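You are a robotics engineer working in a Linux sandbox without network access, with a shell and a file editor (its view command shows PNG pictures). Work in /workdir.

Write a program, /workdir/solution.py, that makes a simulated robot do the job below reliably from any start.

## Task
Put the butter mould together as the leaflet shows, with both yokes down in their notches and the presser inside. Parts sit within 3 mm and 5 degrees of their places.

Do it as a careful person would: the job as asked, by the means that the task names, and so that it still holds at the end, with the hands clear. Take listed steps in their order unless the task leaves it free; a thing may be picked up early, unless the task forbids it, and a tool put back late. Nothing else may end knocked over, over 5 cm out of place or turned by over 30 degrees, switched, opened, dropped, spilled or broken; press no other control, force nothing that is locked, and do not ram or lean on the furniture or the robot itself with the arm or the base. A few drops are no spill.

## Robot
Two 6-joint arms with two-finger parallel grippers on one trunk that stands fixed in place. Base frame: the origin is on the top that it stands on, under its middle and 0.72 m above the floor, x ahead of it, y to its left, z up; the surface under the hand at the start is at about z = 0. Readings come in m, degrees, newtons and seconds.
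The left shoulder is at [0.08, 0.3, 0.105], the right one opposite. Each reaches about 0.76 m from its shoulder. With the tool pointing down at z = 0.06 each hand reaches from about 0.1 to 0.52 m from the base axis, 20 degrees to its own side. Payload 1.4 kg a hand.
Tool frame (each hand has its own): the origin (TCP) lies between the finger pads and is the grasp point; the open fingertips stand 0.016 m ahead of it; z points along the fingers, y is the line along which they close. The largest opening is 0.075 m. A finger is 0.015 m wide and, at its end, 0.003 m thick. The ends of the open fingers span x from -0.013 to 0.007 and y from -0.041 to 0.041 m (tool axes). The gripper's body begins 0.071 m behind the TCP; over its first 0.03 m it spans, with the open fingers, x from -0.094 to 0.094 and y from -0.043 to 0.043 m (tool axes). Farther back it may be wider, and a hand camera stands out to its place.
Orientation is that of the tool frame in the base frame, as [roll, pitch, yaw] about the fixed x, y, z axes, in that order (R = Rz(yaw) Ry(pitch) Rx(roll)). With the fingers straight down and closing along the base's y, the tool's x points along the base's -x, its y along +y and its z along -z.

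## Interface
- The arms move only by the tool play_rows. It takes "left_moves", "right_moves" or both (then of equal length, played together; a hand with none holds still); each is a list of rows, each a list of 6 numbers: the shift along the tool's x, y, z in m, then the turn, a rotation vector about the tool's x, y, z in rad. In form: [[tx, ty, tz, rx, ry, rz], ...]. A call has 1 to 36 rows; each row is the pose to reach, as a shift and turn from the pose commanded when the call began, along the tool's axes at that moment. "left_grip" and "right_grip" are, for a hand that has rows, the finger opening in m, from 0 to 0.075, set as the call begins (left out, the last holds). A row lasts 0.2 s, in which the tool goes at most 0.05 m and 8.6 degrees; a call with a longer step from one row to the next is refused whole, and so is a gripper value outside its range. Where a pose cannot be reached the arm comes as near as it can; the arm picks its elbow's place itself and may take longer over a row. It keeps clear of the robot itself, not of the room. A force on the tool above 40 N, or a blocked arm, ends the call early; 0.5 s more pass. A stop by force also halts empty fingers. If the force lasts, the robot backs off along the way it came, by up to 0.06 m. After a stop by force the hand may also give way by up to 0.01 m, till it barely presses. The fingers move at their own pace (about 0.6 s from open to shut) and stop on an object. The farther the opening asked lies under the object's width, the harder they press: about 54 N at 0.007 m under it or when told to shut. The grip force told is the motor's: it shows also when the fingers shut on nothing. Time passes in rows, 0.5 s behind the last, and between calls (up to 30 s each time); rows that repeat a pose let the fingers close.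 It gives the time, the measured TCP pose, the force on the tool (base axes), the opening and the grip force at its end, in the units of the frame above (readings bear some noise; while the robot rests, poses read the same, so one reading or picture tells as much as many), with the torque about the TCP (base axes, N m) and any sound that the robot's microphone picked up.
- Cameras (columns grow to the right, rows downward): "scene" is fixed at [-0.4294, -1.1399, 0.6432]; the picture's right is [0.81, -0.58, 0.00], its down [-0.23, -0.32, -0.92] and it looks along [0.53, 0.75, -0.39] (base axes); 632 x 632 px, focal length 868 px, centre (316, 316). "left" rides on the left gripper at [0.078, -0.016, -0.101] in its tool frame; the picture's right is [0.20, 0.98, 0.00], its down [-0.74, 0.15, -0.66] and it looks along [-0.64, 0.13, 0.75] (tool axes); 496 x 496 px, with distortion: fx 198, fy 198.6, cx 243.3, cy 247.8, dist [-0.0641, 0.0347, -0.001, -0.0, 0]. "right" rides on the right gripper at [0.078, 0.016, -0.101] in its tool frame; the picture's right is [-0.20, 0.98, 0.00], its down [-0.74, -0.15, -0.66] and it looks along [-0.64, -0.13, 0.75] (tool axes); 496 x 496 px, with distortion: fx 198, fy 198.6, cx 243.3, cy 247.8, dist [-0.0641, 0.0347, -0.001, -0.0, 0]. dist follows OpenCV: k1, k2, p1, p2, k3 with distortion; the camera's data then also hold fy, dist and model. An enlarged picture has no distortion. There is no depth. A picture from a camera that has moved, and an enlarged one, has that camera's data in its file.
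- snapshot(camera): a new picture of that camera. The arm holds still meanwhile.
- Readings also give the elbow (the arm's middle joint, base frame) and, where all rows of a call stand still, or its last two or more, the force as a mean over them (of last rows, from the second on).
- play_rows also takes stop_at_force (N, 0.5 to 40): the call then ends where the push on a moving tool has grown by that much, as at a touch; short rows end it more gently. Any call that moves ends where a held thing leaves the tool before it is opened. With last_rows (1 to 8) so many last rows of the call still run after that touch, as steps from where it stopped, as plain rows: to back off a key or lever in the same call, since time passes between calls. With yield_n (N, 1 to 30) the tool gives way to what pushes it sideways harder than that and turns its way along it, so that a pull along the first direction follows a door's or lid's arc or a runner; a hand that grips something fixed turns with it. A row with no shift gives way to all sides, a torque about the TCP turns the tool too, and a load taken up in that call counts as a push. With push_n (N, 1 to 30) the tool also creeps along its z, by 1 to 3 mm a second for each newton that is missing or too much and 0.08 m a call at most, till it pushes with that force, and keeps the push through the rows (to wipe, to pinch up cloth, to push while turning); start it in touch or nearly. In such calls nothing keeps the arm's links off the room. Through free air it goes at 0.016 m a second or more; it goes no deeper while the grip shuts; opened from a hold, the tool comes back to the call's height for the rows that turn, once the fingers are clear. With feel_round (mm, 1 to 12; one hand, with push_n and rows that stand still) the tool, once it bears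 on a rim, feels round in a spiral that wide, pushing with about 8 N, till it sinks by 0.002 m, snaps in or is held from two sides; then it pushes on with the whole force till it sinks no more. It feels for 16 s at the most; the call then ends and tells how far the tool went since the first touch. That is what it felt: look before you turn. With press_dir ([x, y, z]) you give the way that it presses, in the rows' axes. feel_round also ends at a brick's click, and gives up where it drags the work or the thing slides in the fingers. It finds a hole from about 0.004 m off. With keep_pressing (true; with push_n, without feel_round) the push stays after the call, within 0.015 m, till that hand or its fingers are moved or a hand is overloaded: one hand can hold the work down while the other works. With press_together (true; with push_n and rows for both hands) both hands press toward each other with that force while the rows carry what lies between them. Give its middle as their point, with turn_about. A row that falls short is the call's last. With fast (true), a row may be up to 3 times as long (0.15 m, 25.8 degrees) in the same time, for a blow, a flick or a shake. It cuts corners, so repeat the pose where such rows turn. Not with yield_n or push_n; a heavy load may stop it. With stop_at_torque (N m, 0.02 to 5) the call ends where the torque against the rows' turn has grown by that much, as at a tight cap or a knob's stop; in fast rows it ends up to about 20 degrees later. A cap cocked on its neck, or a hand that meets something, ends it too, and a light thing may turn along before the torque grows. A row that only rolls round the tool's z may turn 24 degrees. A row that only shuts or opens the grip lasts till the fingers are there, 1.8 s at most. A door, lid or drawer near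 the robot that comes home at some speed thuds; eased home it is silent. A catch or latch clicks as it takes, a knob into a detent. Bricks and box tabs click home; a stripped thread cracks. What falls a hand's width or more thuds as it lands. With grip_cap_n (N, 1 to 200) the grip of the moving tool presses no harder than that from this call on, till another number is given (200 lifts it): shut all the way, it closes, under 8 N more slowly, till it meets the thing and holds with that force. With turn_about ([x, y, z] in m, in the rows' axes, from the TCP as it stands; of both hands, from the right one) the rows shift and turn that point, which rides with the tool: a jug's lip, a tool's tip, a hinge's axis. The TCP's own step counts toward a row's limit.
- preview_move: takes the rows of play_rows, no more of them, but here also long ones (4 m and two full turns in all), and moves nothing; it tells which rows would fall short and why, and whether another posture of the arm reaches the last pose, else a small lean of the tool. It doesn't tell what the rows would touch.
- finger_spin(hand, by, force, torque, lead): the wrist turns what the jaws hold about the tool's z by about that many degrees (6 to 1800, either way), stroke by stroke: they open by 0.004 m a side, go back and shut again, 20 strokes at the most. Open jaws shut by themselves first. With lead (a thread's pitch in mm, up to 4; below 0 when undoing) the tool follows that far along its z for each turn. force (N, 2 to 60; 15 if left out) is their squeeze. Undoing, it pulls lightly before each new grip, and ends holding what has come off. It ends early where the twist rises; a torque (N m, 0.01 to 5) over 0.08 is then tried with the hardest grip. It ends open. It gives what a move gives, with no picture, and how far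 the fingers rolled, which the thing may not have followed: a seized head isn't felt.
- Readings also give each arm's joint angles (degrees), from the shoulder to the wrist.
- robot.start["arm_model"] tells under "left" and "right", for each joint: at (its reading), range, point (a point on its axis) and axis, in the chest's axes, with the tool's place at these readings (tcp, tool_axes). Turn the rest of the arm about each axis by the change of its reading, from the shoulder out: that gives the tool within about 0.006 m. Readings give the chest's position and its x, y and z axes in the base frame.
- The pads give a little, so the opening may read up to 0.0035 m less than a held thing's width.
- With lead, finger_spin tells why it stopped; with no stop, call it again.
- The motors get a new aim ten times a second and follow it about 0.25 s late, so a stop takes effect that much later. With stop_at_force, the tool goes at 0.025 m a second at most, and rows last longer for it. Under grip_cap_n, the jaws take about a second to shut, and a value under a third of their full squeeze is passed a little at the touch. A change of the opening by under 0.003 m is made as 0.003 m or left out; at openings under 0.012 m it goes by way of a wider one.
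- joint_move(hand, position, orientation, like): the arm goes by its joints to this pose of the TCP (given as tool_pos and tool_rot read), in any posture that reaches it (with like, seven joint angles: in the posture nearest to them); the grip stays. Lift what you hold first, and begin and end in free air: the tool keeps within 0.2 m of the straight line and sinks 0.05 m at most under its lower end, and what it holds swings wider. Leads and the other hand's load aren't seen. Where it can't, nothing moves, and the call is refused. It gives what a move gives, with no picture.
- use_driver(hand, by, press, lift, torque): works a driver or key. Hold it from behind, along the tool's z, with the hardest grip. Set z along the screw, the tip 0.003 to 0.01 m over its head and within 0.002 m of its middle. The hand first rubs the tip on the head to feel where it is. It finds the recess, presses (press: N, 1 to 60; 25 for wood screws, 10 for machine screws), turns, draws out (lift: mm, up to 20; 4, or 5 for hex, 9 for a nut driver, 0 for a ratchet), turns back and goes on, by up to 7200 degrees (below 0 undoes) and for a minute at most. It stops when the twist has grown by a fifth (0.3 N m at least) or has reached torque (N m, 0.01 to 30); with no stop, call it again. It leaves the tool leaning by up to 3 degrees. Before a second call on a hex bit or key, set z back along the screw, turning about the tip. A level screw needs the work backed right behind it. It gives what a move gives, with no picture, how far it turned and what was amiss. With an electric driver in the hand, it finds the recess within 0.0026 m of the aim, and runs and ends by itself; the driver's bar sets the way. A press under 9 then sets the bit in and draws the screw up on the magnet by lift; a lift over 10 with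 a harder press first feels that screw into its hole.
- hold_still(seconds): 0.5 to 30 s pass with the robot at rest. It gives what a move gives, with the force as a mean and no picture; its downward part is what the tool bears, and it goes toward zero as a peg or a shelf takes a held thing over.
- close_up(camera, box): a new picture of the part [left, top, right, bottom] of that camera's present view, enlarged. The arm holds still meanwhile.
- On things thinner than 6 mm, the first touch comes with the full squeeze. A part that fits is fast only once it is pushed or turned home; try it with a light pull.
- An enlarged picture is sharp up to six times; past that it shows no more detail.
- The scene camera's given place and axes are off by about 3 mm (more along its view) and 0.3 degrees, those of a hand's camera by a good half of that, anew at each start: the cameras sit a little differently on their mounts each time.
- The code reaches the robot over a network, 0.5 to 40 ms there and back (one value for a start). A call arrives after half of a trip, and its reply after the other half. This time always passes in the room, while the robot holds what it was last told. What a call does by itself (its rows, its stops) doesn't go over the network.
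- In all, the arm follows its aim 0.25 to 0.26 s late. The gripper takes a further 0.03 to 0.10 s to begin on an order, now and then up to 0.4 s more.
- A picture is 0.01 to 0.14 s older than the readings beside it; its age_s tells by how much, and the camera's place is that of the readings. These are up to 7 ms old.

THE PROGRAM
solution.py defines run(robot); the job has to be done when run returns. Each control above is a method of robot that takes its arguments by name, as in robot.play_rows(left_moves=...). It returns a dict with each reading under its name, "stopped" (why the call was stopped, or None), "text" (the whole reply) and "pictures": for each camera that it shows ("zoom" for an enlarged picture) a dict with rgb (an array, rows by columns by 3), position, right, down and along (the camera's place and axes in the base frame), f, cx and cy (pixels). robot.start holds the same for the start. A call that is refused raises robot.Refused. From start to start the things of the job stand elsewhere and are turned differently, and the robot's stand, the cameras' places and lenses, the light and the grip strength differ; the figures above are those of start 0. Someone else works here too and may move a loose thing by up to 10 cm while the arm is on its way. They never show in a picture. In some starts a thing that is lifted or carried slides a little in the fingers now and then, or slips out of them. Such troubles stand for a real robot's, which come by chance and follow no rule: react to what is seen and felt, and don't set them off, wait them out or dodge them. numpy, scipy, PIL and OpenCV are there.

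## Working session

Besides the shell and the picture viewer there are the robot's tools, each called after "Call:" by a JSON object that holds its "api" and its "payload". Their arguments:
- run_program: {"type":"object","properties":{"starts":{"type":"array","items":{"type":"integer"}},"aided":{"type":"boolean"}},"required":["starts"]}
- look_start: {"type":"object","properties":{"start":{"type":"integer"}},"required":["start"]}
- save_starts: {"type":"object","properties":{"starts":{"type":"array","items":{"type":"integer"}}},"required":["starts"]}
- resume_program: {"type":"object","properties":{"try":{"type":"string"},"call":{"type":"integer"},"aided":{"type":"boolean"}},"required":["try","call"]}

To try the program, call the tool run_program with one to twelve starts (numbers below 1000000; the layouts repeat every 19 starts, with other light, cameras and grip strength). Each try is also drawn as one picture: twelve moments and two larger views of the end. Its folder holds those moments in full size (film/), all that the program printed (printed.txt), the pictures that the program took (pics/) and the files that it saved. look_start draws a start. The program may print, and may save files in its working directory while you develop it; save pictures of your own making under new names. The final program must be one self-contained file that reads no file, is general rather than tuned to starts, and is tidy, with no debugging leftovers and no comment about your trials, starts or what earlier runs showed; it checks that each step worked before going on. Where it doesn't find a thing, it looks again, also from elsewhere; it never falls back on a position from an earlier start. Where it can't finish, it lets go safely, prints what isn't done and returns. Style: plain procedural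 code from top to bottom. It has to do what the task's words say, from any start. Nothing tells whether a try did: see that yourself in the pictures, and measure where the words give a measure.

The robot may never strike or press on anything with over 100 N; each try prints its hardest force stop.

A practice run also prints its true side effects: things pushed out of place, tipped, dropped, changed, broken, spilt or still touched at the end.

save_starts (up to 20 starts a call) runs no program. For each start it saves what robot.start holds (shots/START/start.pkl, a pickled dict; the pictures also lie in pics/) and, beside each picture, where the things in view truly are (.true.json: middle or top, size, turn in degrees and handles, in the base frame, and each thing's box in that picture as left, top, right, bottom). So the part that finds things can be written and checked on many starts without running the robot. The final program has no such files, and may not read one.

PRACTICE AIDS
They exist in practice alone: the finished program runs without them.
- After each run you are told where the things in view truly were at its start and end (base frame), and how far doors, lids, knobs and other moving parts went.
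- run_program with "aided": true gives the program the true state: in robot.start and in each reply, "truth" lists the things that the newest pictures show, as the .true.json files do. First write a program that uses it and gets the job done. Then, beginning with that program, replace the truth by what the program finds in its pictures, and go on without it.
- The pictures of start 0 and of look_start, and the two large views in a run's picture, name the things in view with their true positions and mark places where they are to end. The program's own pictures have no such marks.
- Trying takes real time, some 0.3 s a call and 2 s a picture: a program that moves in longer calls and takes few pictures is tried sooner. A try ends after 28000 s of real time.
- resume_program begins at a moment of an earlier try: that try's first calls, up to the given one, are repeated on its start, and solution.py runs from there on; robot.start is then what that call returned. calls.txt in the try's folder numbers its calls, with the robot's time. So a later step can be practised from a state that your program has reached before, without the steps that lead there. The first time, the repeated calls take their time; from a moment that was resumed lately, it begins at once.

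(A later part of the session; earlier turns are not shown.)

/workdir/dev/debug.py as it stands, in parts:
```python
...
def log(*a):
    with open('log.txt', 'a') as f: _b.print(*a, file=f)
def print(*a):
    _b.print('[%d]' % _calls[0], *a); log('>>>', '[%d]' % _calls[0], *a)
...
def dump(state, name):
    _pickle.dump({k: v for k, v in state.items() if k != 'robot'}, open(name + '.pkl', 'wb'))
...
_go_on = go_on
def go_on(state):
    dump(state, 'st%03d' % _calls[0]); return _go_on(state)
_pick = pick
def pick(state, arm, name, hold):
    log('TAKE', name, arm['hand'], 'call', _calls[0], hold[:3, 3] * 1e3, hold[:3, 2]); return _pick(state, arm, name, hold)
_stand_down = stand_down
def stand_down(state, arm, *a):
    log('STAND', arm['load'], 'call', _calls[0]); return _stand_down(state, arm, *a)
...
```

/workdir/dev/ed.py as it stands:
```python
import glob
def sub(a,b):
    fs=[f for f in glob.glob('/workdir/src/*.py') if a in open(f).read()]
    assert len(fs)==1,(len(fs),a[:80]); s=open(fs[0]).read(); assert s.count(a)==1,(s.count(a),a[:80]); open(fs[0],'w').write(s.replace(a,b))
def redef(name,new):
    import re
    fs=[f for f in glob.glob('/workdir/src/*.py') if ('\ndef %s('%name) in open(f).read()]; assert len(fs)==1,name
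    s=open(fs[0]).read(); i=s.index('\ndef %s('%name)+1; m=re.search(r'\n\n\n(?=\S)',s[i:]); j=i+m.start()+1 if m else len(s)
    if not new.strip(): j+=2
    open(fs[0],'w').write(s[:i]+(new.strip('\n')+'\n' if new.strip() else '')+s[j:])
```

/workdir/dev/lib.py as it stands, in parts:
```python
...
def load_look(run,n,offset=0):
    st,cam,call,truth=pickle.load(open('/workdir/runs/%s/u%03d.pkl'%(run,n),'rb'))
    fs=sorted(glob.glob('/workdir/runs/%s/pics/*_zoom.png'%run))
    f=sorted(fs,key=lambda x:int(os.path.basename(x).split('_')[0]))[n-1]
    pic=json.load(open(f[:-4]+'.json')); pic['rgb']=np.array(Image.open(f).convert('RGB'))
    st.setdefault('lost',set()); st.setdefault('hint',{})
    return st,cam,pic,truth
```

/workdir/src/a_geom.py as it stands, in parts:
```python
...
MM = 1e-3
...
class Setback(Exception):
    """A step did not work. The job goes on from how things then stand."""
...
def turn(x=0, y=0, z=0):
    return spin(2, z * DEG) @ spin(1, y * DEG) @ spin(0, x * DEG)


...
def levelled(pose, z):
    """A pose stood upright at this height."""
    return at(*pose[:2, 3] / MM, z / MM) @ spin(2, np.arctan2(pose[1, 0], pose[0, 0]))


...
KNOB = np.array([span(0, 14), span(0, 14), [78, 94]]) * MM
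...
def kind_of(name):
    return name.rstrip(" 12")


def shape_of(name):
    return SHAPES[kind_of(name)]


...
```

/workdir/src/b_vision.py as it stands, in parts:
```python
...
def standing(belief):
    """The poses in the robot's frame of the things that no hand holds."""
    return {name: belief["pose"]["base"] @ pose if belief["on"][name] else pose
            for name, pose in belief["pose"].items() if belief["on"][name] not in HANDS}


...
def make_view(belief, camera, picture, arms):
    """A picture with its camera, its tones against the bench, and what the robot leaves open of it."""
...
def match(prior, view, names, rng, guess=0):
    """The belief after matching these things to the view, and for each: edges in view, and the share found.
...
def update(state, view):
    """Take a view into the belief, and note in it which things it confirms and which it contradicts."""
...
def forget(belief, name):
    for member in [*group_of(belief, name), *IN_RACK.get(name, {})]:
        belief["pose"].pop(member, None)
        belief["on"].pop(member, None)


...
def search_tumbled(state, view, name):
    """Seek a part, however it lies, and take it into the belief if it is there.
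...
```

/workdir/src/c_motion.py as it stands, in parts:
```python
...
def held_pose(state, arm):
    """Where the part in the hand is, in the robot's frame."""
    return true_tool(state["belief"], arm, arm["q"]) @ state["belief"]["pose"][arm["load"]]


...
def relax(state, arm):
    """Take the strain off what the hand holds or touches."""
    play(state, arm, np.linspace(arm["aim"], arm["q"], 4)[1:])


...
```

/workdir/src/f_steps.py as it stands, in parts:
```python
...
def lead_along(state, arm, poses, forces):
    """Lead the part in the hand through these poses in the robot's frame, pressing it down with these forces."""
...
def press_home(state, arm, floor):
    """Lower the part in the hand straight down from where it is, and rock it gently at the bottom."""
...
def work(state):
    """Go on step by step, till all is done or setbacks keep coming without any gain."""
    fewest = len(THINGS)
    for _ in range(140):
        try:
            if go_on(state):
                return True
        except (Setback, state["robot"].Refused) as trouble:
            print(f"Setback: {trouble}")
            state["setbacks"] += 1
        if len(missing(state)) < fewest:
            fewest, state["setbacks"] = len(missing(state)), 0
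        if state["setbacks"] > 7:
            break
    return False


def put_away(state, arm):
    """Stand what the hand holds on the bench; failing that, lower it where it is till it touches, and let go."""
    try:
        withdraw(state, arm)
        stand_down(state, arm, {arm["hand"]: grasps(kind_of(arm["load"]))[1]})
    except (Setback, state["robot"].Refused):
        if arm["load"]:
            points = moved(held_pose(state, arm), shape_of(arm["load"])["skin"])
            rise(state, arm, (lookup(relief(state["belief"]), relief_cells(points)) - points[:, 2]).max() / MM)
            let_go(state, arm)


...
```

```bash
cd /workdir; cat > dev/t_reg.py <<'E'
import sys; sys.path.insert(0,'/workdir/dev')
from lib import *
import re,collections
C=collections.Counter()
for run in sorted(glob.glob('/workdir/runs/03[01]_start*')):
    L=open(run+'/log.txt').read().split('\n'); run=os.path.basename(run); k=0
    for i,l in enumerate(L):
        m=re.match(r'\s+(FOUND|sought) (\w+( \d)?) ',l)
        if not m: continue
        name=m.group(2); old=m.group(1)=='FOUND'
        k+=not old
        if not old and k>5: continue
        n=[int(re.match(r'\s+look (\d+)',x).group(1)) for x in L[i:i+4] if re.match(r'\s+look (\d+)',x)]
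        if not n or not (old and 'look' in L[i+1] or not old): continue
        try: st,cam,pic,truth=load_look(run,n[0])
        except Exception as e: continue
        if name in st['belief']['pose'] and st['belief']['on'][name]: continue
        view=make_view(st['belief'],cam,pic,st['arms']); forget(st['belief'],name); update(st,view)
        T=[t for t in truth if kind_of(name)[:5] in t['name'].split()[-1]]
        others=[(p@shape_of(o)['middle'])[:3,3] for o,p in standing(st['belief']).items() if kind_of(o)==kind_of(name)]
        T=[t for t in T if all(norm(o-t['centre'])>.02 for o in others)]
        if not T: continue
        T=T[0]; st['near']={name:np.array(T['centre'])}
        ok=search_tumbled(st,view,name); res='no'
        if ok:
            p=st['belief']['pose'][name]; d=norm((p@shape_of(name)['middle'])[:3,3]-T['centre'])*1e3; dt=np.degrees(np.arccos(p[2,2].clip(-1,1)))-T['tilt']
            res='good' if d<28 and (abs(dt)<12 or name[:3]=='end' and abs(180-dt-2*T['tilt'])<12) else 'bad'
            if res=='bad': print(run,n[0],name,cam,'old',old,'d %.0f dt %.0f'%(d,dt))
        elif old: print(run,n[0],name,cam,'now missed')
        C[old,res]+=1
print(C)
E
timeout 570 python3 dev/t_reg.py
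```

```text
030_start62 129 yoke 2 left old True d 125 dt 90
030_start63 171 presser right old True d 70 dt -65
030_start63 172 presser right old True d 30 dt -0
030_start63 175 presser right old True d 29 dt 1
030_start63 178 presser right now missed
030_start63 186 presser right old True d 32 dt 1
030_start63 190 presser scene old True d 33 dt 1
030_start63 194 presser scene old True d 32 dt 1
030_start63 198 presser scene old True d 34 dt 1
030_start63 202 presser scene old True d 34 dt 1
030_start63 206 presser scene old True d 35 dt 1
030_start63 210 presser scene old True d 34 dt 1
030_start63 214 presser scene old True d 35 dt 1
030_start63 218 presser scene old True d 44 dt 1
030_start63 221 presser right old True d 33 dt 1
030_start63 225 presser scene old True d 33 dt 1
030_start63 229 presser scene old True d 40 dt -1
030_start63 232 presser right old True d 32 dt 1
030_start63 236 presser scene old True d 31 dt 1
030_start63 239 presser right old True d 30 dt 1
030_start64 102 yoke 2 left old False d 2 dt 180
030_start65 10 side 2 right now missed
030_start66 90 yoke 2 scene old True d 220 dt -1
030_start67 105 yoke 1 right old False d 48 dt -0
030_start67 106 yoke 1 scene old True d 48 dt -0
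031_start73 189 yoke 2 scene old True d 71 dt 80
Counter({(True, 'good'): 80, (False, 'no'): 38, (True, 'bad'): 22, (False, 'good'): 9, (True, 'no'): 2, (False, 'bad'): 2})
```

```bash
cd /workdir; grep -n "fit presser\|>>>\|STAND\|TAKE pres\|SHIFTED pres\|end \[\|led \[\|hover\|base moved" runs/031_start69/log.txt | sed -n '/TAKE presser/,$p' | cut -c1-170 | head -50; grep -h " fit " runs/028_*/log.txt runs/027_*/log.txt | sed 's/.*fit \([a-z]*\).*hold/\1/' | tr -d '[]' | awk '{ if ($4>($1=="presser"?85:$1=="yoke"?50:62) || $2>12 || $2<-28) print }' | head -30
```

```text
180:TAKE presser right call 331 [ 0.  0. 75.] [-0.  -0.3 -1. ]
184: fit presser call 343 right (-1, -1) hold [-1.7 -0.6 74.5]
186:>>> [345]   !! play_rows None ['heard: thud']
187:  base moved [-0.  0.] -0.0 q [-10.  -2.  87.  82.   8.  23.]
188:>>> [346] Setback: presser has left the fingers
192:TAKE presser right call 350 [ 0.  0. 75.] [-0.1 -0.4 -0.9]
196: fit presser call 361 right (-1, -1) hold [-1.9 -1.3 75.3]
198:   SHIFTED presser held [ -5.1   0.6 -28.4  -1.2   3.2   0.3]
202:   SHIFTED presser held [ -4.6 -10.9  -2.8   1.7   1.2  -1.4]
205:   SHIFTED presser held [-3.2  7.7 -8.6  3.7  1.5  0.1]
209:   SHIFTED presser held [ 0.7  1.7  5.6 -0.1 -0.4  0.5]
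211:      hover [-4.7 -0.7 80.4] [-8.   4.6  1.1] F 
212:      led [ 1.   1.6 49.4] [-0.2  0.3  0. ] F [0.8, 1.7, 0.9]
213:      led [ 2.1  2.9 36.4] [0.  0.2 0.1] F [0.7, 3.2, 6.3]
214:      led [-0.2 -8.7 32.2] [-2.8  0.8  0.3] F [1.4, 1.7, 7.5]
215:      led [ -2.5 -17.3  25.9] [-2.1  0.7  0.5] F [3.2, 0.8, 6.8]
216:      led [ -3.  -24.3  25.4] [-2.2  0.3 -0.4] F [2.4, 1.1, 8.5]
217:      led [ -5.1 -22.4  20.7] [ 0.2 -0.6 -1.4] F [-2.2, -4.7, 5.3]
219:   SHIFTED presser held [-1.  16.9  1.2  9.3  0.4  1.2]
221:      end [-7.2 -1.7 26.3] [ 9.  -0.5 -0.5] F 
222:  base moved [0.1 5. ] -0.0 q [ 38.  27.  67.  61. -12.  -9.]
223:>>> [389] Setback: presser did not go home
224: fit presser call 391 right (1, -1) hold [ -0.2   8.8 108.2]
226:   SHIFTED presser held [-2.7 -1.5 -8.7  0.8  1.6 -0.7]
230:   SHIFTED presser held [-0.3 -7.5  1.8 -2.5 -0.2  0.5]
233:   SHIFTED presser held [-0.1  2.8 -0.2  0.5  0.2  0.4]
236:      hover [-7.1 -3.8 78.7] [-9.5  4.7  0.5] F [-0.6, -0.8, -1.0]
237:      led [-1.5  2.5 44.8] [ 0.3  0.4 -0.1] F [3.1, 0.9, 0.3]
238:      led [ 0.3  1.4 31.3] [-0.4 -0.4 -0. ] F [0.9, 1.4, 5.5]
239:      led [  2.7 -17.7  26. ] [-3.5 -0.8 -0.7] F [0.7, 1.9, 7.6]
240:      led [  7.1 -29.5  21.7] [-2.5 -1.1 -0.7] F [0.3, 1.8, 6.9]
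241:      led [  9.5 -39.3  12.8] [-1.8 -0.7 -0.7] F [2.3, 0.1, 6.5]
242:      led [ 10.1 -42.1  11.8] [-0.8 -0.  -0.5] F [1.7, 0.2, 9.5]
243:      led [  8.7 -38.9   4.9] [-0.3  1.8  0.4] F [-1.8, -3.9, 6.5]
245:   SHIFTED presser held [10.7 34.2 -5.9 15.  -4.8 -1.4]
247:      end [-3.8 -4.8  1.8] [14.2  7.3  1.9] F 
248:  base moved [ 0.1 -4.8] 0.0 q [ 36.  24.  76.  48. -19.  -7.]
249:>>> [421] Setback: presser did not go home
250:STAND presser call 423
252:   SHIFTED presser held [ 5.2 19.8  1.   6.3 -2.   3.2]
254:   SHIFTED presser  [13.4  3.5  0.  -0.   0.   4. ]
257:TAKE presser right call 435 [ 0.  0. 75.] [ 0.1 -0.4 -0.9]
261: fit presser call 447 right (-1, -1) hold [-2.   1.3 75.5]
263:   SHIFTED presser held [ 2.3 -1.2  7.5 -1.2 -1.9 -0.6]
265:   SHIFTED presser held [-2.4  1.4 -7.2  1.   1.8 -0.2]
268:      hover [-4.7 -5.2 79.7] [-8.4  5.   0.7] F [-0.8, -0.4, -1.2]
269:      led [ 0.1 -0.7 51.3] [-0.9  0.2  0.1] F [0.0, -0.1, 1.2]
270:      led [ 1.1  0.2 32.8] [ 0.1 -0.1  0.2] F [1.8, 1.2, 1.6]
271:      led [ 1.6 -0.1  8.9] [ 0.3 -0.1  0.2] F [1.2, 1.1, 1.5]
272:      led [1.7 0.1 0.9] [ 0.3 -0.1  0.2] F [1.7, 1.2, 4.2]
side  1.6  0.8 70.1
```

```bash
cd /workdir; cat > /tmp/e3.py <<'E'
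import sys; sys.path.insert(0,'/workdir/dev')
from ed import *
redef('press_home','''def press_home(state, arm, floor):
    """Lower the part in the hand straight down from where it is, and rock it gently at the bottom."""
    start = held_pose(state, arm)
    for _ in range(6):
        top = held_pose(state, arm)[2, 3]
        if top < floor + 8 * MM:
            break
        heights = np.linspace(top, max(top - 20 * MM, floor + 3 * MM), 7)[1:]
        lead_along(state, arm, np.array([levelled(held_pose(state, arm), z) for z in heights]), np.linspace(0, 1, 6))
        if norm((held_pose(state, arm) - start)[:2, 3]) > 8 * MM:
            raise Setback(f"{arm['load']} sticks on its way down")
        if held_pose(state, arm)[2, 3] > top - 2 * MM:
            break
    pose = held_pose(state, arm)
    rocking = [turn(1.5 * np.sin(a), 1.5 * np.sin(a + 1.6) * (0 < a < 6)) for a in np.linspace(0, 2 * np.pi, 9)]
    lead_along(state, arm, levelled(pose, max(floor, pose[2, 3] - 8 * MM)) @ rocking, np.linspace(3, 8, 9))
    relax(state, arm)
''')
E
grep -h "led \[" -B0 runs/028_*/log.txt | wc -l
python3 - <<'E'
import re,glob,numpy as np
out={}
for f in glob.glob('/workdir/runs/02[78]_*/log.txt')+glob.glob('/workdir/runs/03*/log.txt'):
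    L=open(f).read().split('\n'); cur=None
    for i,l in enumerate(L):
        m=re.match(r' fit (\w+)',l)
        if m: cur=m.group(1); P=[]
        m=re.match(r'\s+led \[([^\]]*)\]',l)
        if m and cur: P.append(np.array(m.group(1).split(),float))
        if l.startswith('  base moved') and cur and P:
            ok='Setback' not in L[i+1]
            P=np.array(P); s=np.flatnonzero(P[:,2]>40); s=s[-1] if len(s) else 0
            out.setdefault((cur,ok),[]).append(np.linalg.norm(P[s:-1,:2]-P[s,:2],axis=1).max() if len(P)-s>1 else 0); cur=None
for k,v in out.items(): print(k,len(v),np.sort(v)[::-1][:8].round(1))
E
```

```text
411
('side', True) 67 [0. 0. 0. 0. 0. 0. 0. 0.]
('end', False) 1 [0]
('end', True) 62 [4.5 4.3 4.1 3.9 3.5 3.5 3.5 3.4]
('yoke', True) 53 [1.4 0.5 0.  0.  0.  0.  0.  0. ]
('presser', True) 25 [2.5 2.4 2.3 2.2 2.2 2.1 1.9 1.8]
('yoke', False) 4 [0. 0. 0. 0.]
('presser', False) 2 [46.1 26.2]
```

```bash
cd /workdir; cat >> /tmp/e3.py <<'E'
sub('''        if norm((held_pose(state, arm) - start)[:2, 3]) > 8 * MM:
            raise Setback(f"{arm['load']} sticks on its way down")
        if held_pose(state, arm)[2, 3] > top - 2 * MM:
''','''        if held_pose(state, arm)[2, 3] > top - 2 * MM or norm((held_pose(state, arm) - start)[:2, 3]) > 8 * MM:
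''')
sub('''def fit(state, arm, seat, same, mirror):''','''def held_firmly(state, arm):
    """Whether the grasp will do for fitting. A presser that has slid to the fingertips rolls between them."""
    return arm["load"] != "presser" or inv(state["belief"]["pose"]["presser"])[2, 3] < KNOB[2, 1]


def fit(state, arm, seat, same, mirror):''')
sub('''    if error > 3:
        raise Setback(f"{name} could not be lined up")
''','''    if error > 3:
        raise Setback(f"{name} could not be lined up")
    if not held_firmly(state, arm):
        raise Setback(f"{name} has slid in the fingers")
''')
sub('''    if len(arm["tried"]) < 4:''','''    if len(arm["tried"]) < 4 and held_firmly(state, arm):''')
E
python3 /tmp/e3.py; grep -n "STAND\|>>>" runs/031_start76/log.txt | cut -c1-220 | head; sed -n '/STAND end/,/left the tool/p' runs/031_start76/log.txt | tail -8 | cut -c1-200
```

```text
32:STAND side 1 call 61
60:>>> [116]   !! play_rows None ['heard: thud']
62:>>> [117] Setback: end 2 has left the fingers
99:STAND end 2 call 175
112:STAND end 2 call 204
113:>>> [205]   !! play_rows stopped in row 36 (right hand): the held thing left the tool; the commanded pose is now the measured one []
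114:>>> [206] Setback: end 2 has left the fingers
130:STAND end 2 call 230
166:>>> [294]   !! play_rows None ['heard: thud']
168:>>> [295] Setback: yoke 2 has left the fingers
  look 139 c474 right presser:37/0.81   ERR presser[ 1  0 -3]
  look 140 c475 scene base:241/0.67   ERR presser[ 1  0 -3]
      end [ 1.5 -0.4  0.4] [0.2 0.4 0. ] F 
  base moved [ 0.2 -0.2] -0.1 q [ 33.  13.  96.  57.  -8. -20.]
  look 141 c479 right presser:49/0.45   ERR presser[ 0  1 -4]
  look 142 c480 scene base:233/0.63   ERR presser[ 0  1 -4]
  look 143 c482 right base:225/0.68   ERR presser[ 0  1 -4]
>>> [483] The mould is put together.
```

```bash
cd /workdir; sed -n 95,132p runs/031_start76/log.txt | cut -c1-170; sed -n '203,206p' runs/031_start76/calls.txt | cut -c1-200; cat dev/x_drops.py
```

```text
  look 53 c159 right   
  look 54 c162 right   
  look 55 c166 right   
  look 56 c173 right end2:78/0.99  
STAND end 2 call 175
  look 57 c178 right base:140/0.66 end2:78/0.96  
  look 58 c185 right base:157/0.55  
  look 59 c186 scene base:115/1.00  
TAKE end 2 right call 188 [ -0.  -13.9  44.6] [ 0.   0.8 -0.6]
   SHIFTED yoke 2  [ 5.7  3.3  0.  -0.   0.  -3.9]
  look 60 c190 right base:167/0.40  
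   sought yoke 2 near [453.9 167.2  18.8] 1.4s
  look 61 c193 right base:119/0.42 yoke2:80/0.39 LOST ['base', 'yoke 2'] 
   sought yoke 2 near [453.9 167.2  18.8] 1.4s
  look 62 c197 right base:80/0.89 yoke2:74/0.23 LOST ['yoke 2'] 
   sought yoke 2 near [453.9 167.2  18.8] 1.9s
  look 63 c202 right base:159/0.63 end2:74/0.95 LOST ['yoke 2'] 
STAND end 2 call 204
>>> [205]   !! play_rows stopped in row 36 (right hand): the held thing left the tool; the commanded pose is now the measured one []
>>> [206] Setback: end 2 has left the fingers
   FOUND end 2 [ 427.9 -479.3    6. ] up [  0.4 -10.    0.1] 2.4s
   sought yoke 2 near [453.9 167.2  18.8] 0.9s
  look 64 c210 right  LOST ['yoke 2'] 
   sought yoke 2 near [453.9 167.2  18.8] 0.8s
  look 65 c212 right  LOST ['yoke 2'] 
TAKE end 2 right call 212 [ -0.  -13.9  62.6] [ 0.   0.8 -0.6]
   sought yoke 2 near [453.9 167.2  18.8] 0.9s
  look 66 c214 right  LOST ['yoke 2'] 
   sought yoke 2 near [453.9 167.2  18.8] 0.8s
  look 67 c217 right  LOST ['yoke 2'] 
  settle [-0.4 -0.9 -3.4] [-0.5  0.  -0.1]
   sought yoke 2 near [453.9 167.2  18.8] 0.9s
  look 68 c223 right  LOST ['yoke 2'] 
   sought yoke 2 near [453.9 167.2  18.8] 0.9s
  look 69 c228 right end2:72/0.92 LOST ['yoke 2']  ERR end2[3 0 0]
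STAND end 2 call 230
   sought yoke 2 near [453.9 167.2  18.8] 2.5s
  look 70 c232 right base:242/0.64 end1:46/0.46 end2:73/1.00 LOST ['yoke 2'] 
203 374.5 s play_rows
204 377.4 s play_rows
205 386.2 s play_rows
206 386.9 s joint_move


# ===== forced drops (practice only) =====
import os as _os
_seed = int(abs(_time.time() * 1000)) % 100000
_drng = np.random.default_rng(_seed)
DROP_KINDS = eval(open('/workdir/dev/dropkinds').read())
_todrop = {k: 1 for k in DROP_KINDS}
_skip = {k: int(_drng.integers(0, 1 if k == 'presser' else 2)) for k in DROP_KINDS}
_play = play
_drop_at = [None]
def play(state, arm, aims, opening=None):
    if _drop_at[0] is not None and arm['load']:
        k = min(_drop_at[0], len(aims) - 3); _drop_at[0] = None
        _play(state, arm, aims[:k])
        p = held_pose(state, arm); log('DROP', arm['load'], 'at', p[:3, 3] * 1e3, 'call', _calls[0])
        state['robot'].play_rows(**{arm['hand'] + '_moves': [[0] * 6] * 3, arm['hand'] + '_grip': min(arm['thickness'] + .006, .075)})
        try: _play(state, arm, [arm['aim']] * 4, 0)
        finally: dump(state, 'drop%03d' % _calls[0])
        return
    return _play(state, arm, aims, opening)
_travel = travel
def travel(state, arm, goal, opening=None):
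    k = arm['load'] and kind_of(arm['load'])
    if k and _todrop.get(k):
        if _skip[k]: _skip[k] -= 1
        else: _todrop[k] -= 1; _drop_at[0] = int(_drng.integers(3, 12))
    try: _travel(state, arm, goal, opening)
    finally: _drop_at[0] = None
```

```bash
cd /workdir; sed -i 's/except (Setback, state\["robot"\].Refused) as trouble:/except Exception as trouble:/; s/except (Setback, state\["robot"\].Refused):/except Exception:/' src/f_steps.py; grep -n "except" src/*.py; python3 - <<'E'
s=open('/workdir/dev/debug.py').read()
s=s.replace("""    dump(state, 'st%03d' % _calls[0]); return _go_on(state)
""","""    dump(state, 'st%03d' % _calls[0])
    try: return _go_on(state)
    except Setback: raise
    except Exception:
        import traceback; print('BUG', traceback.format_exc()); raise
""")
open('/workdir/dev/debug.py','w').write(s)
E
dev/build.sh dev/debug.py; cat dev/lg.sh
```

```text
src/a_geom.py:7:Lengths are in metres and angles in radians, except that at() and the tables
src/f_steps.py:295:    except Setback:
src/f_steps.py:359:        except Exception as trouble:
src/f_steps.py:374:    except Exception:
src/f_steps.py:389:        except Exception as trouble:
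2225 solution.py
#!/bin/sh
# lg.sh run : condensed log
grep -v " led \| hover " /workdir/runs/$1/log.txt | sed 's/ F .*//; s/ERR *$//' | awk '/^  look/ && !/ERR|LOST|SHIFT/ {next} {print}' | cut -c1-${2:-140}
```

Call:
{"api": "run_program", "payload": {"starts": [77,78,79,80,81,82,83,84,85,86,87,88], "aided": true}}

```text
start 77: the program ran to its end; ended at 515 s after 271 calls; force stops 0; side effects: none; picture: runs/032_start77/film.png
truly, at the start (base frame, m): carved mould base middle [0.379, 0.052, 0.011], turned -180.0 degrees; mould side middle [0.345, 0.268, 0.046], turned 0.0 degrees; mould end middle [0.325, -0.184, 0.046], turned -90.0 degrees; mould yoke middle [0.325, 0.373, 0.019], turned -76.0 degrees; mould side middle [0.345, 0.212, 0.046], turned 0.0 degrees; mould end middle [0.325, -0.236, 0.046], turned -90.0 degrees; mould yoke middle [0.148, 0.054, 0.019], turned 87.0 degrees; butter presser middle [0.412, -0.105, 0.05], turned 25.0 degrees; butter crock middle [0.695, -0.46, 0.045], turned -90.0 degrees; leaflet middle [0.669, 0.058, 0.133], turned -88.0 degrees; cream crock middle [0.685, 0.5, 0.075], turned -90.0 degrees
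truly, at the end (base frame, m): carved mould base middle [0.379, 0.05, 0.011], turned 179.0 degrees; mould side middle [0.379, 0.086, 0.05], turned -1.0 degrees; mould end middle [0.439, 0.049, 0.05], turned -1.0 degrees; mould yoke middle [0.3, 0.051, 0.076], turned 180.0 degrees; mould side middle [0.378, 0.014, 0.05], turned 179.0 degrees; mould end middle [0.318, 0.051, 0.05], turned -1.0 degrees; mould yoke middle [0.456, 0.049, 0.076], turned 179.0 degrees; butter presser middle [0.377, 0.049, 0.072], turned -1.0 degrees
[271] The mould is put together.

start 78: the program ran to its end; ended at 528 s after 288 calls; force stops 0; side effects: none; picture: runs/032_start78/film.png
truly, at the start (base frame, m): carved mould base middle [0.299, -0.201, 0.011], turned -135.0 degrees; mould side middle [0.345, 0.118, 0.046], turned 0.0 degrees; mould end middle [0.325, -0.334, 0.046], turned -90.0 degrees; mould yoke middle [0.168, 0.181, 0.019], turned 124.0 degrees; mould side middle [0.345, 0.062, 0.046], turned 0.0 degrees; mould end middle [0.325, -0.386, 0.046], turned -90.0 degrees; mould yoke middle [0.349, -0.02, 0.019], turned -122.0 degrees; butter presser middle [0.303, -0.484, 0.05], turned -167.0 degrees; leaflet middle [0.58, -0.271, 0.133], turned -84.0 degrees; cream crock middle [0.685, 0.35, 0.075], turned -90.0 degrees; butter crock middle [0.695, -0.61, 0.045], turned -90.0 degrees
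truly, at the end (base frame, m): carved mould base middle [0.303, -0.202, 0.011], turned -136.0 degrees; mould side middle [0.328, -0.229, 0.05], turned -136.0 degrees; mould end middle [0.346, -0.161, 0.05], turned -136.0 degrees; mould yoke middle [0.246, -0.256, 0.076], turned 44.0 degrees; mould side middle [0.278, -0.177, 0.05], turned 44.0 degrees; mould end middle [0.259, -0.244, 0.05], turned -136.0 degrees; mould yoke middle [0.359, -0.149, 0.076], turned -136.0 degrees; butter presser middle [0.301, -0.203, 0.072], turned -136.0 degrees
[288] The mould is put together.

start 79: the program ran to its end; ended at 532 s after 286 calls; force stops 0; side effects: none; picture: runs/032_start79/film.png
truly, at the start (base frame, m): carved mould base middle [0.278, -0.187, 0.011], turned -140.0 degrees; mould side middle [0.345, 0.018, 0.046], turned 0.0 degrees; mould end middle [0.325, -0.434, 0.046], turned -90.0 degrees; mould yoke middle [0.314, 0.086, 0.019], turned -107.0 degrees; mould side middle [0.345, -0.038, 0.046], turned 0.0 degrees; mould end middle [0.325, -0.486, 0.046], turned -90.0 degrees; mould yoke middle [0.486, 0.122, 0.019], turned -144.0 degrees; butter presser middle [0.53, -0.467, 0.05], turned 65.0 degrees; cream crock middle [0.685, 0.25, 0.075], turned -90.0 degrees
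truly, at the end (base frame, m): carved mould base middle [0.277, -0.186, 0.011], turned -140.0 degrees; mould side middle [0.301, -0.214, 0.05], turned -140.0 degrees; mould end middle [0.324, -0.148, 0.05], turned -140.0 degrees; mould yoke middle [0.337, -0.136, 0.076], turned -140.0 degrees; mould side middle [0.254, -0.159, 0.05], turned 40.0 degrees; mould end middle [0.232, -0.226, 0.05], turned -140.0 degrees; mould yoke middle [0.218, -0.237, 0.076], turned 40.0 degrees; butter presser middle [0.277, -0.187, 0.072], turned 40.0 degrees
[286] The mould is put together.

start 80: the program ran to its end; ended at 497 s after 263 calls; force stops 0; side effects: none; picture: runs/032_start80/film.png
truly, at the start (base frame, m): carved mould base middle [0.34, -0.151, 0.011], turned -122.0 degrees; mould side middle [0.295, 0.068, 0.046], turned 0.0 degrees; mould end middle [0.275, -0.384, 0.046], turned -90.0 degrees; mould yoke middle [0.274, 0.156, 0.019], turned 98.0 degrees; mould side middle [0.295, 0.012, 0.046], turned 0.0 degrees; mould end middle [0.275, -0.436, 0.046], turned -90.0 degrees; mould yoke middle [0.265, 0.275, 0.019], turned 53.0 degrees; butter presser middle [0.431, -0.403, 0.05], turned 112.0 degrees; leaflet middle [0.62, -0.19, 0.133], turned -94.0 degrees; cream crock middle [0.635, 0.3, 0.075], turned -90.0 degrees; butter crock middle [0.645, -0.66, 0.045], turned -90.0 degrees
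truly, at the end (base frame, m): carved mould base middle [0.34, -0.148, 0.011], turned -124.0 degrees; mould side middle [0.37, -0.168, 0.05], turned -124.0 degrees; mould end middle [0.306, -0.198, 0.05], turned -124.0 degrees; mould yoke middle [0.297, -0.213, 0.076], turned 56.0 degrees; mould side middle [0.31, -0.128, 0.05], turned 56.0 degrees; mould end middle [0.373, -0.098, 0.05], turned -124.0 degrees; mould yoke middle [0.383, -0.083, 0.076], turned 56.0 degrees; butter presser middle [0.338, -0.148, 0.072], turned 56.0 degrees
[263] The mould is put together.

start 81: the program ran to its end; ended at 717 s after 376 calls; force stops 0; side effects: none; picture: runs/032_start81/film.png
truly, at the start (base frame, m): carved mould base middle [0.236, 0.029, 0.011], turned 15.0 degrees; mould side middle [0.345, 0.268, 0.046], turned 0.0 degrees; mould end middle [0.325, -0.184, 0.046], turned -90.0 degrees; mould yoke middle [0.213, 0.345, 0.019], turned 89.0 degrees; mould side middle [0.345, 0.212, 0.046], turned 0.0 degrees; mould end middle [0.325, -0.236, 0.046], turned -90.0 degrees; mould yoke middle [0.444, -0.033, 0.019], turned -179.0 degrees; butter presser middle [0.237, -0.408, 0.05], turned 47.0 degrees; leaflet middle [0.615, 0.016, 0.133], turned -97.0 degrees; butter crock middle [0.695, -0.46, 0.045], turned -90.0 degrees; cream crock middle [0.685, 0.5, 0.075], turned -90.0 degrees
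truly, at the end (base frame, m): carved mould base middle [0.233, 0.032, 0.011], turned 15.0 degrees; mould side middle [0.242, -0.003, 0.05], turned -165.0 degrees; mould end middle [0.291, 0.046, 0.05], turned 15.0 degrees; mould yoke middle [0.157, 0.012, 0.076], turned 15.0 degrees; mould side middle [0.224, 0.066, 0.05], turned 15.0 degrees; mould end middle [0.175, 0.017, 0.05], turned 15.0 degrees; mould yoke middle [0.308, 0.052, 0.076], turned 14.0 degrees; butter presser middle [0.232, 0.032, 0.072], turned -165.0 degrees
[171]   !! play_rows stopped in row 6 (right hand): the held thing left the tool; the commanded pose is now the measured one ['heard: thud']
[172] Setback: yoke 2 has left the fingers
[254]   !! play_rows stopped in row 8 (left hand): the held thing left the tool; the commanded pose is now the measured one []
[255] Setback: yoke 2 has left the fingers
[376] The mould is put together.

start 82: the program ran to its end; ended at 536 s after 285 calls; force stops 0; side effects: none; picture: runs/032_start82/film.png
truly, at the start (base frame, m): carved mould base middle [0.396, -0.184, 0.011], turned -129.0 degrees; mould side middle [0.345, 0.068, 0.046], turned 0.0 degrees; mould end middle [0.325, -0.384, 0.046], turned -90.0 degrees; mould yoke middle [0.47, 0.238, 0.019], turned 111.0 degrees; mould side middle [0.345, 0.012, 0.046], turned 0.0 degrees; mould end middle [0.325, -0.436, 0.046], turned -90.0 degrees; mould yoke middle [0.346, 0.124, 0.019], turned 95.0 degrees; butter presser middle [0.349, -0.586, 0.05], turned 72.0 degrees; leaflet middle [0.648, -0.266, 0.133], turned -85.0 degrees; cream crock middle [0.685, 0.3, 0.075], turned -90.0 degrees
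truly, at the end (base frame, m): carved mould base middle [0.394, -0.185, 0.011], turned -130.0 degrees; mould side middle [0.422, -0.208, 0.05], turned -130.0 degrees; mould end middle [0.432, -0.138, 0.05], turned -130.0 degrees; mould yoke middle [0.444, -0.125, 0.076], turned 50.0 degrees; mould side middle [0.366, -0.162, 0.05], turned 50.0 degrees; mould end middle [0.356, -0.231, 0.05], turned -130.0 degrees; mould yoke middle [0.345, -0.245, 0.076], turned 51.0 degrees; butter presser middle [0.393, -0.185, 0.072], turned 50.0 degrees
[285] The mould is put together.

start 83: the program ran to its end; ended at 535 s after 275 calls; force stops 0; side effects: none; picture: runs/032_start83/film.png
truly, at the start (base frame, m): carved mould base middle [0.25, -0.216, 0.011], turned 164.0 degrees; mould side middle [0.295, 0.018, 0.046], turned 0.0 degrees; mould end middle [0.275, -0.434, 0.046], turned -90.0 degrees; mould yoke middle [0.346, 0.202, 0.019], turned -80.0 degrees; mould side middle [0.295, -0.038, 0.046], turned 0.0 degrees; mould end middle [0.275, -0.486, 0.046], turned -90.0 degrees; mould yoke middle [0.392, -0.097, 0.019], turned 74.0 degrees; butter presser middle [0.329, -0.575, 0.05], turned -160.0 degrees; cream crock middle [0.635, 0.25, 0.075], turned -90.0 degrees; leaflet middle [0.571, -0.348, 0.133], turned -88.0 degrees
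truly, at the end (base frame, m): carved mould base middle [0.253, -0.216, 0.011], turned 164.0 degrees; mould side middle [0.243, -0.251, 0.05], turned 164.0 degrees; mould end middle [0.195, -0.2, 0.05], turned -16.0 degrees; mould yoke middle [0.178, -0.195, 0.076], turned 165.0 degrees; mould side middle [0.262, -0.181, 0.05], turned -16.0 degrees; mould end middle [0.311, -0.232, 0.05], turned -16.0 degrees; mould yoke middle [0.328, -0.237, 0.076], turned 164.0 degrees; butter presser middle [0.252, -0.217, 0.072], turned -16.0 degrees
[275] The mould is put together.

start 84: the program ran to its end; ended at 565 s after 298 calls; force stops 0; side effects: none; picture: runs/032_start84/film.png
truly, at the start (base frame, m): carved mould base middle [0.319, -0.154, 0.011], turned 117.0 degrees; mould side middle [0.345, 0.118, 0.046], turned 0.0 degrees; mould end middle [0.325, -0.334, 0.046], turned -90.0 degrees; mould yoke middle [0.148, 0.163, 0.019], turned -57.0 degrees; mould side middle [0.345, 0.062, 0.046], turned 0.0 degrees; mould end middle [0.325, -0.386, 0.046], turned -90.0 degrees; mould yoke middle [0.443, 0.243, 0.019], turned -61.0 degrees; butter presser middle [0.326, -0.543, 0.05], turned 92.0 degrees; cream crock middle [0.685, 0.35, 0.075], turned -90.0 degrees; leaflet middle [0.658, -0.111, 0.133], turned -100.0 degrees; butter crock middle [0.695, -0.61, 0.045], turned -90.0 degrees
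truly, at the end (base frame, m): carved mould base middle [0.318, -0.148, 0.011], turned 116.0 degrees; mould side middle [0.285, -0.164, 0.05], turned 116.0 degrees; mould end middle [0.291, -0.094, 0.05], turned -64.0 degrees; mould yoke middle [0.283, -0.078, 0.076], turned -64.0 degrees; mould side middle [0.35, -0.132, 0.05], turned -64.0 degrees; mould end middle [0.344, -0.202, 0.05], turned -64.0 degrees; mould yoke middle [0.352, -0.218, 0.076], turned 116.0 degrees; butter presser middle [0.317, -0.149, 0.072], turned 116.0 degrees
[298] The mould is put together.

start 85: the program ran to its end; ended at 469 s after 238 calls; force stops 0; side effects: none; picture: runs/032_start85/film.png
truly, at the start (base frame, m): carved mould base middle [0.231, -0.067, 0.011], turned -161.0 degrees; mould side middle [0.345, 0.168, 0.046], turned 0.0 degrees; mould end middle [0.325, -0.284, 0.046], turned -90.0 degrees; mould yoke middle [0.337, 0.252, 0.019], turned -76.0 degrees; mould side middle [0.345, 0.112, 0.046], turned 0.0 degrees; mould end middle [0.325, -0.336, 0.046], turned -90.0 degrees; mould yoke middle [0.309, 0.331, 0.019], turned 131.0 degrees; butter presser middle [0.437, -0.157, 0.05], turned 92.0 degrees; cream crock middle [0.685, 0.4, 0.075], turned -90.0 degrees; leaflet middle [0.637, 0.01, 0.133], turned -77.0 degrees; butter crock middle [0.695, -0.56, 0.045], turned -90.0 degrees
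truly, at the end (base frame, m): carved mould base middle [0.235, -0.063, 0.011], turned -163.0 degrees; mould side middle [0.224, -0.029, 0.05], turned 17.0 degrees; mould end middle [0.178, -0.082, 0.05], turned 17.0 degrees; mould yoke middle [0.16, -0.087, 0.076], turned -163.0 degrees; mould side middle [0.245, -0.099, 0.05], turned -163.0 degrees; mould end middle [0.292, -0.046, 0.05], turned 17.0 degrees; mould yoke middle [0.309, -0.041, 0.076], turned 17.0 degrees; butter presser middle [0.234, -0.065, 0.072], turned -163.0 degrees
[238] The mould is put together.

start 86: the program ran to its end; ended at 421 s after 229 calls; force stops 0; side effects: none; picture: runs/032_start86/film.png
truly, at the start (base frame, m): carved mould base middle [0.35, -0.279, 0.011], turned -55.0 degrees; mould side middle [0.295, 0.018, 0.046], turned 0.0 degrees; mould end middle [0.275, -0.434, 0.046], turned -90.0 degrees; mould yoke middle [0.392, 0.077, 0.019], turned -76.0 degrees; mould side middle [0.295, -0.038, 0.046], turned 0.0 degrees; mould end middle [0.275, -0.486, 0.046], turned -90.0 degrees; mould yoke middle [0.227, 0.156, 0.019], turned -179.0 degrees; butter presser middle [0.349, -0.623, 0.05], turned 8.0 degrees; leaflet middle [0.576, -0.373, 0.133], turned -90.0 degrees; cream crock middle [0.635, 0.25, 0.075], turned -90.0 degrees
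truly, at the end (base frame, m): carved mould base middle [0.35, -0.28, 0.011], turned -55.0 degrees; mould side middle [0.319, -0.301, 0.05], turned 125.0 degrees; mould end middle [0.315, -0.231, 0.05], turned -55.0 degrees; mould yoke middle [0.394, -0.344, 0.076], turned -55.0 degrees; mould side middle [0.379, -0.259, 0.05], turned -55.0 degrees; mould end middle [0.384, -0.329, 0.05], turned -55.0 degrees; mould yoke middle [0.304, -0.216, 0.076], turned 125.0 degrees; butter presser middle [0.348, -0.281, 0.072], turned 125.0 degrees
[229] The mould is put together.

start 87: the program ran to its end; ended at 537 s after 292 calls; force stops 0; side effects: none; picture: runs/032_start87/film.png
truly, at the start (base frame, m): carved mould base middle [0.429, -0.135, 0.011], turned 175.0 degrees; mould side middle [0.345, 0.168, 0.046], turned 0.0 degrees; mould end middle [0.325, -0.284, 0.046], turned -90.0 degrees; mould yoke middle [0.359, 0.266, 0.019], turned 176.0 degrees; mould side middle [0.345, 0.112, 0.046], turned 0.0 degrees; mould end middle [0.325, -0.336, 0.046], turned -90.0 degrees; mould yoke middle [0.21, -0.036, 0.019], turned 84.0 degrees; butter presser middle [0.243, -0.546, 0.05], turned -10.0 degrees; cream crock middle [0.685, 0.4, 0.075], turned -90.0 degrees; leaflet middle [0.678, -0.115, 0.133], turned -93.0 degrees; butter crock middle [0.695, -0.56, 0.045], turned -90.0 degrees
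truly, at the end (base frame, m): carved mould base middle [0.428, -0.136, 0.011], turned 175.0 degrees; mould side middle [0.424, -0.172, 0.05], turned 175.0 degrees; mould end middle [0.487, -0.141, 0.05], turned -5.0 degrees; mould yoke middle [0.505, -0.143, 0.076], turned -5.0 degrees; mould side middle [0.43, -0.1, 0.05], turned -5.0 degrees; mould end middle [0.367, -0.131, 0.05], turned -5.0 degrees; mould yoke middle [0.35, -0.129, 0.076], turned 175.0 degrees; butter presser middle [0.426, -0.137, 0.072], turned 175.0 degrees
[292] The mould is put together.

start 88: the program ran to its end; ended at 537 s after 294 calls; force stops 0; side effects: none; picture: runs/032_start88/film.png
truly, at the start (base frame, m): carved mould base middle [0.386, -0.007, 0.011], turned -29.0 degrees; mould side middle [0.345, 0.268, 0.046], turned 0.0 degrees; mould end middle [0.325, -0.184, 0.046], turned -90.0 degrees; mould yoke middle [0.138, 0.438, 0.019], turned 82.0 degrees; mould side middle [0.345, 0.212, 0.046], turned 0.0 degrees; mould end middle [0.325, -0.236, 0.046], turned -90.0 degrees; mould yoke middle [0.326, 0.374, 0.019], turned -25.0 degrees; butter presser middle [0.303, -0.376, 0.05], turned 55.0 degrees; butter crock middle [0.695, -0.46, 0.045], turned -90.0 degrees; cream crock middle [0.685, 0.5, 0.075], turned -90.0 degrees; leaflet middle [0.675, 0.05, 0.133], turned -95.0 degrees
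truly, at the end (base frame, m): carved mould base middle [0.383, -0.007, 0.011], turned -29.0 degrees; mould side middle [0.401, 0.025, 0.05], turned -29.0 degrees; mould end middle [0.331, 0.023, 0.05], turned -29.0 degrees; mould yoke middle [0.315, 0.032, 0.076], turned 150.0 degrees; mould side middle [0.365, -0.038, 0.05], turned 151.0 degrees; mould end middle [0.435, -0.037, 0.05], turned -29.0 degrees; mould yoke middle [0.451, -0.045, 0.076], turned 151.0 degrees; butter presser middle [0.381, -0.007, 0.072], turned 151.0 degrees
[294] The mould is put together.
```

```bash
cd /workdir; ls runs | tail -3; dev/lg.sh 032_start81 170 | sed -n '/TAKE yoke/,/TAKE presser/p' | head -90
```

```text
032_start86
032_start87
032_start88
TAKE yoke 2 right call 158 [ 0.   0.  44.5] [-0.3  0.  -1. ]
  look 56 c160 right base:159/0.82   ERR presser[-9 -1 -4]
  look 57 c162 right base:141/0.84 end1:24/0.50   ERR presser[-9 -1 -4]
  look 58 c168 right base:161/0.84 yoke2:71/0.93   ERR yoke2[ 3 -1 -1] presser[-9 -1 -4]
 fit yoke 2 call 170 right (-1, 1) hold [-0.1  1.9 43.9]
>>> [171]   !! play_rows stopped in row 6 (right hand): the held thing left the tool; the commanded pose is now the measured one ['heard: thud']
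  base moved [ 0. -0.] 0.0 q [ 43.  38.  40.  80. -15. -56.]
>>> [172] Setback: yoke 2 has left the fingers
   FOUND yoke 2 [479.7  24.9   7. ] up [ 0. 10.  0.] 3.2s
  look 59 c175 left base:60/0.93 end1:46/0.57   ERR presser[-9 -2 -4]
  look 60 c176 scene base:80/0.97 end1:30/0.27   ERR presser[-9 -1 -4]
TAKE yoke 1 left call 176 [ 0.   0.  44.5] [-0.3  0.  -1. ]
  look 61 c178 left    ERR presser[-9 -1 -4]
  look 62 c181 left    ERR presser[-9 -1 -4]
  look 63 c188 left yoke1:57/0.96   ERR yoke1[7 3 1] presser[-9 -2 -4]
STAND yoke 1 call 190
  look 64 c193 left base:203/0.91 yoke1:56/0.86 end1:21/0.48   ERR yoke1[ 3  1 -1] presser[-9 -1 -4]
  look 65 c204 left base:205/0.85 end1:32/0.44   ERR presser[-10  -1  -4]
  look 66 c205 scene base:113/0.96   ERR presser[-9 -1 -4]
TAKE yoke 1 right call 207 [ 0.   0.  44.4] [-0.1  0.  -1. ]
  look 67 c211 right base:142/0.98   ERR presser[-9 -1 -4]
  look 68 c214 right base:126/1.00   ERR presser[-9 -1 -4]
   sought yoke 2 near [479.8  24.1   7. ] 1.7s
  look 69 c220 right base:172/0.88 yoke1:73/0.89 yoke2:44/0.35 LOST ['yoke 2']  ERR yoke1[ 1  0 -2] presser[-9 -2 -4]
 fit yoke 1 call 222 right (-1, 1) hold [-0.7  1.5 46.4]
  look 70 c224 right base:234/1.00 yoke1:66/0.76   ERR presser[-9 -2 -4]
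  look 71 c225 scene base:216/0.96 yoke1:111/0.73   ERR presser[-9 -1 -4]
  look 72 c227 right base:228/0.99 yoke1:67/0.73   ERR yoke1[-3  0  0] presser[-9 -1 -4]
  look 73 c230 right base:228/1.00 yoke1:67/0.76   ERR yoke1[-3 -1  0] presser[-9 -1 -4]
  look 74 c235 right base:224/0.98 yoke1:61/0.59   ERR yoke1[-3  0  0] presser[-9 -1 -4]
  look 75 c236 scene base:188/0.89 yoke1:98/0.83   ERR yoke1[-3  1  0] presser[-9 -1 -4]
      end [ 0.1 -0.2  0. ] [ 0.6 -0.5  0.6]
  base moved [-0.4 -0.5] 0.1 q [ 75.  16.  91.  66.  -7. -35.]
  look 77 c241 scene base:188/0.88 end2:24/0.04   ERR presser[-9 -1 -4]
TAKE yoke 2 left call 241 [28.6 11.9 30. ] [-0.6 -0.8 -0. ]
  look 78 c244 left base:62/0.71   ERR presser[-10  -1  -4]
  look 79 c247 left base:48/0.96 endrack:195/0.56   ERR presser[-10  -1  -4]
   SHIFTED yoke 2 held [-0.7 -4.   0.5  0.  -0.1  3.3]
  look 80 c252 left base:59/0.71 yoke2:69/0.54   ERR yoke2[-7 13  3] yoke2-tilt94/90 presser[-10  -1  -4]
>>> [254]   !! play_rows stopped in row 8 (left hand): the held thing left the tool; the commanded pose is now the measured one []
>>> [255] Setback: yoke 2 has left the fingers
   FOUND yoke 2 [490.8  51.5  -3.7] up [ 0.2 10.   0.2] 3.5s
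  look 81 c258 scene base:51/1.00   ERR yoke2[ 10   1 -11] presser[-10  -1  -4]
  look 82 c259 scene base:70/1.00   ERR yoke2[ 11   1 -12] presser[-10  -1  -4]
NUDGE yoke 2 call 259
   SHIFTED yoke 2  [-15.8   4.7  -3.8  -0.   -1.8  -0.5]
  look 83 c261 left    ERR yoke2[  5 -14  -7] presser[-11  -1  -4]
   FOUND yoke 2 [471.4 107.1  -2.6] up [ -0.2 -10.    0.2] 4.1s
  look 84 c267 scene base:91/0.99   ERR yoke2[ 11   2 -10] presser[-11  -2  -4]
   SHIFTED yoke 2  [ 6.8 -9.5 -7.3 -0.1  0.6 -0.9]
  look 85 c269 left base:68/0.47   ERR presser[-11  -2  -4]
TAKE yoke 2 right call 269 [ 28.6 -11.9  30. ] [-0.6  0.8 -0. ]
  look 86 c272 right base:55/0.69   ERR presser[-11  -1  -4]
  look 87 c278 right base:25/0.96   ERR presser[-10  -1  -4]
  settle [-2.7 -4.9 -0.1] [-0.   2.8 -0.3]
   SHIFTED yoke 2 held [ -1.9  -0.8 -10.4  -0.1  -0.3  -0.3]
  look 88 c286 right base:44/0.82 yoke2:71/1.00   ERR yoke2[2 0 3] presser[-10  -1  -4]
STAND yoke 2 call 288
  look 89 c291 right base:192/0.94 end1:46/0.20 yoke2:81/0.94   ERR yoke2[-2 -2  4] presser[-11  -1  -4]
  look 90 c298 right base:191/0.94 end1:46/0.26   ERR presser[-11  -1  -4]
  look 91 c299 scene base:155/0.98 yoke2:76/0.58   ERR presser[-11  -1  -4]
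TAKE yoke 2 left call 299 [ 0.   0.  43.7] [-0.5  0.  -0.8]
  look 92 c303 left base:99/0.72   ERR presser[-10  -2  -4]
  look 93 c306 left base:75/0.93   ERR presser[-10  -2  -4]
   SHIFTED yoke 2 held [ 0.2 -2.9 -0.1 -0.2  0.1 -0.1]
  look 94 c311 left base:95/0.77 yoke2:77/0.88   ERR yoke2[-1 -5  2] presser[-10  -2  -4]
 fit yoke 2 call 313 left (-1, 1) hold [ 0.2  1.9 45.7]
  look 95 c316 left base:21/0.95 end1:44/0.45 yoke2:77/0.84   ERR yoke2[-3 -1 -2] presser[-10  -2  -4]
  look 96 c317 scene base:98/0.99 yoke1:50/0.42 yoke2:106/0.75   ERR presser[-10  -2  -4]
  look 97 c318 scene base:127/0.99 yoke2:106/0.82   ERR presser[-10  -2  -4]
  look 98 c321 left end1:47/0.34 yoke2:77/0.84   ERR yoke2[-3 -1  0] presser[-10  -2  -4]
  look 99 c322 scene base:98/1.00 yoke1:48/0.46 yoke2:112/0.93   ERR presser[-10  -2  -4]
  look 100 c325 left end1:46/0.54 yoke2:76/0.79   ERR yoke2[-3 -2  1] presser[-10  -2  -4]
  look 101 c326 scene base:101/0.99 yoke1:51/0.39 yoke2:116/0.91   ERR presser[-10  -2  -4]
  look 102 c330 left base:93/0.86 yoke2:60/0.70   ERR yoke2[-3 -2  1] presser[-10  -2  -4]
  look 103 c331 scene base:203/0.97 yoke2:78/0.87   ERR presser[-10  -2  -4]
      end [-0.5  1.  -0.3] [0.6 0.2 0.5]
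  base moved [-0.1 -0.2] -0.1 q [-37.   4. 109.  43.  22.  32.]
  look 104 c335 left base:58/0.53 side1:171/0.58 end1:60/0.43   ERR end2[0 2 1] presser[-12  -2  -4]
  look 105 c336 scene base:171/0.94   ERR presser[-10  -2  -4]
TAKE presser right call 336 [ 0.  0. 75.] [-0.1 -0.2 -1. ]
```

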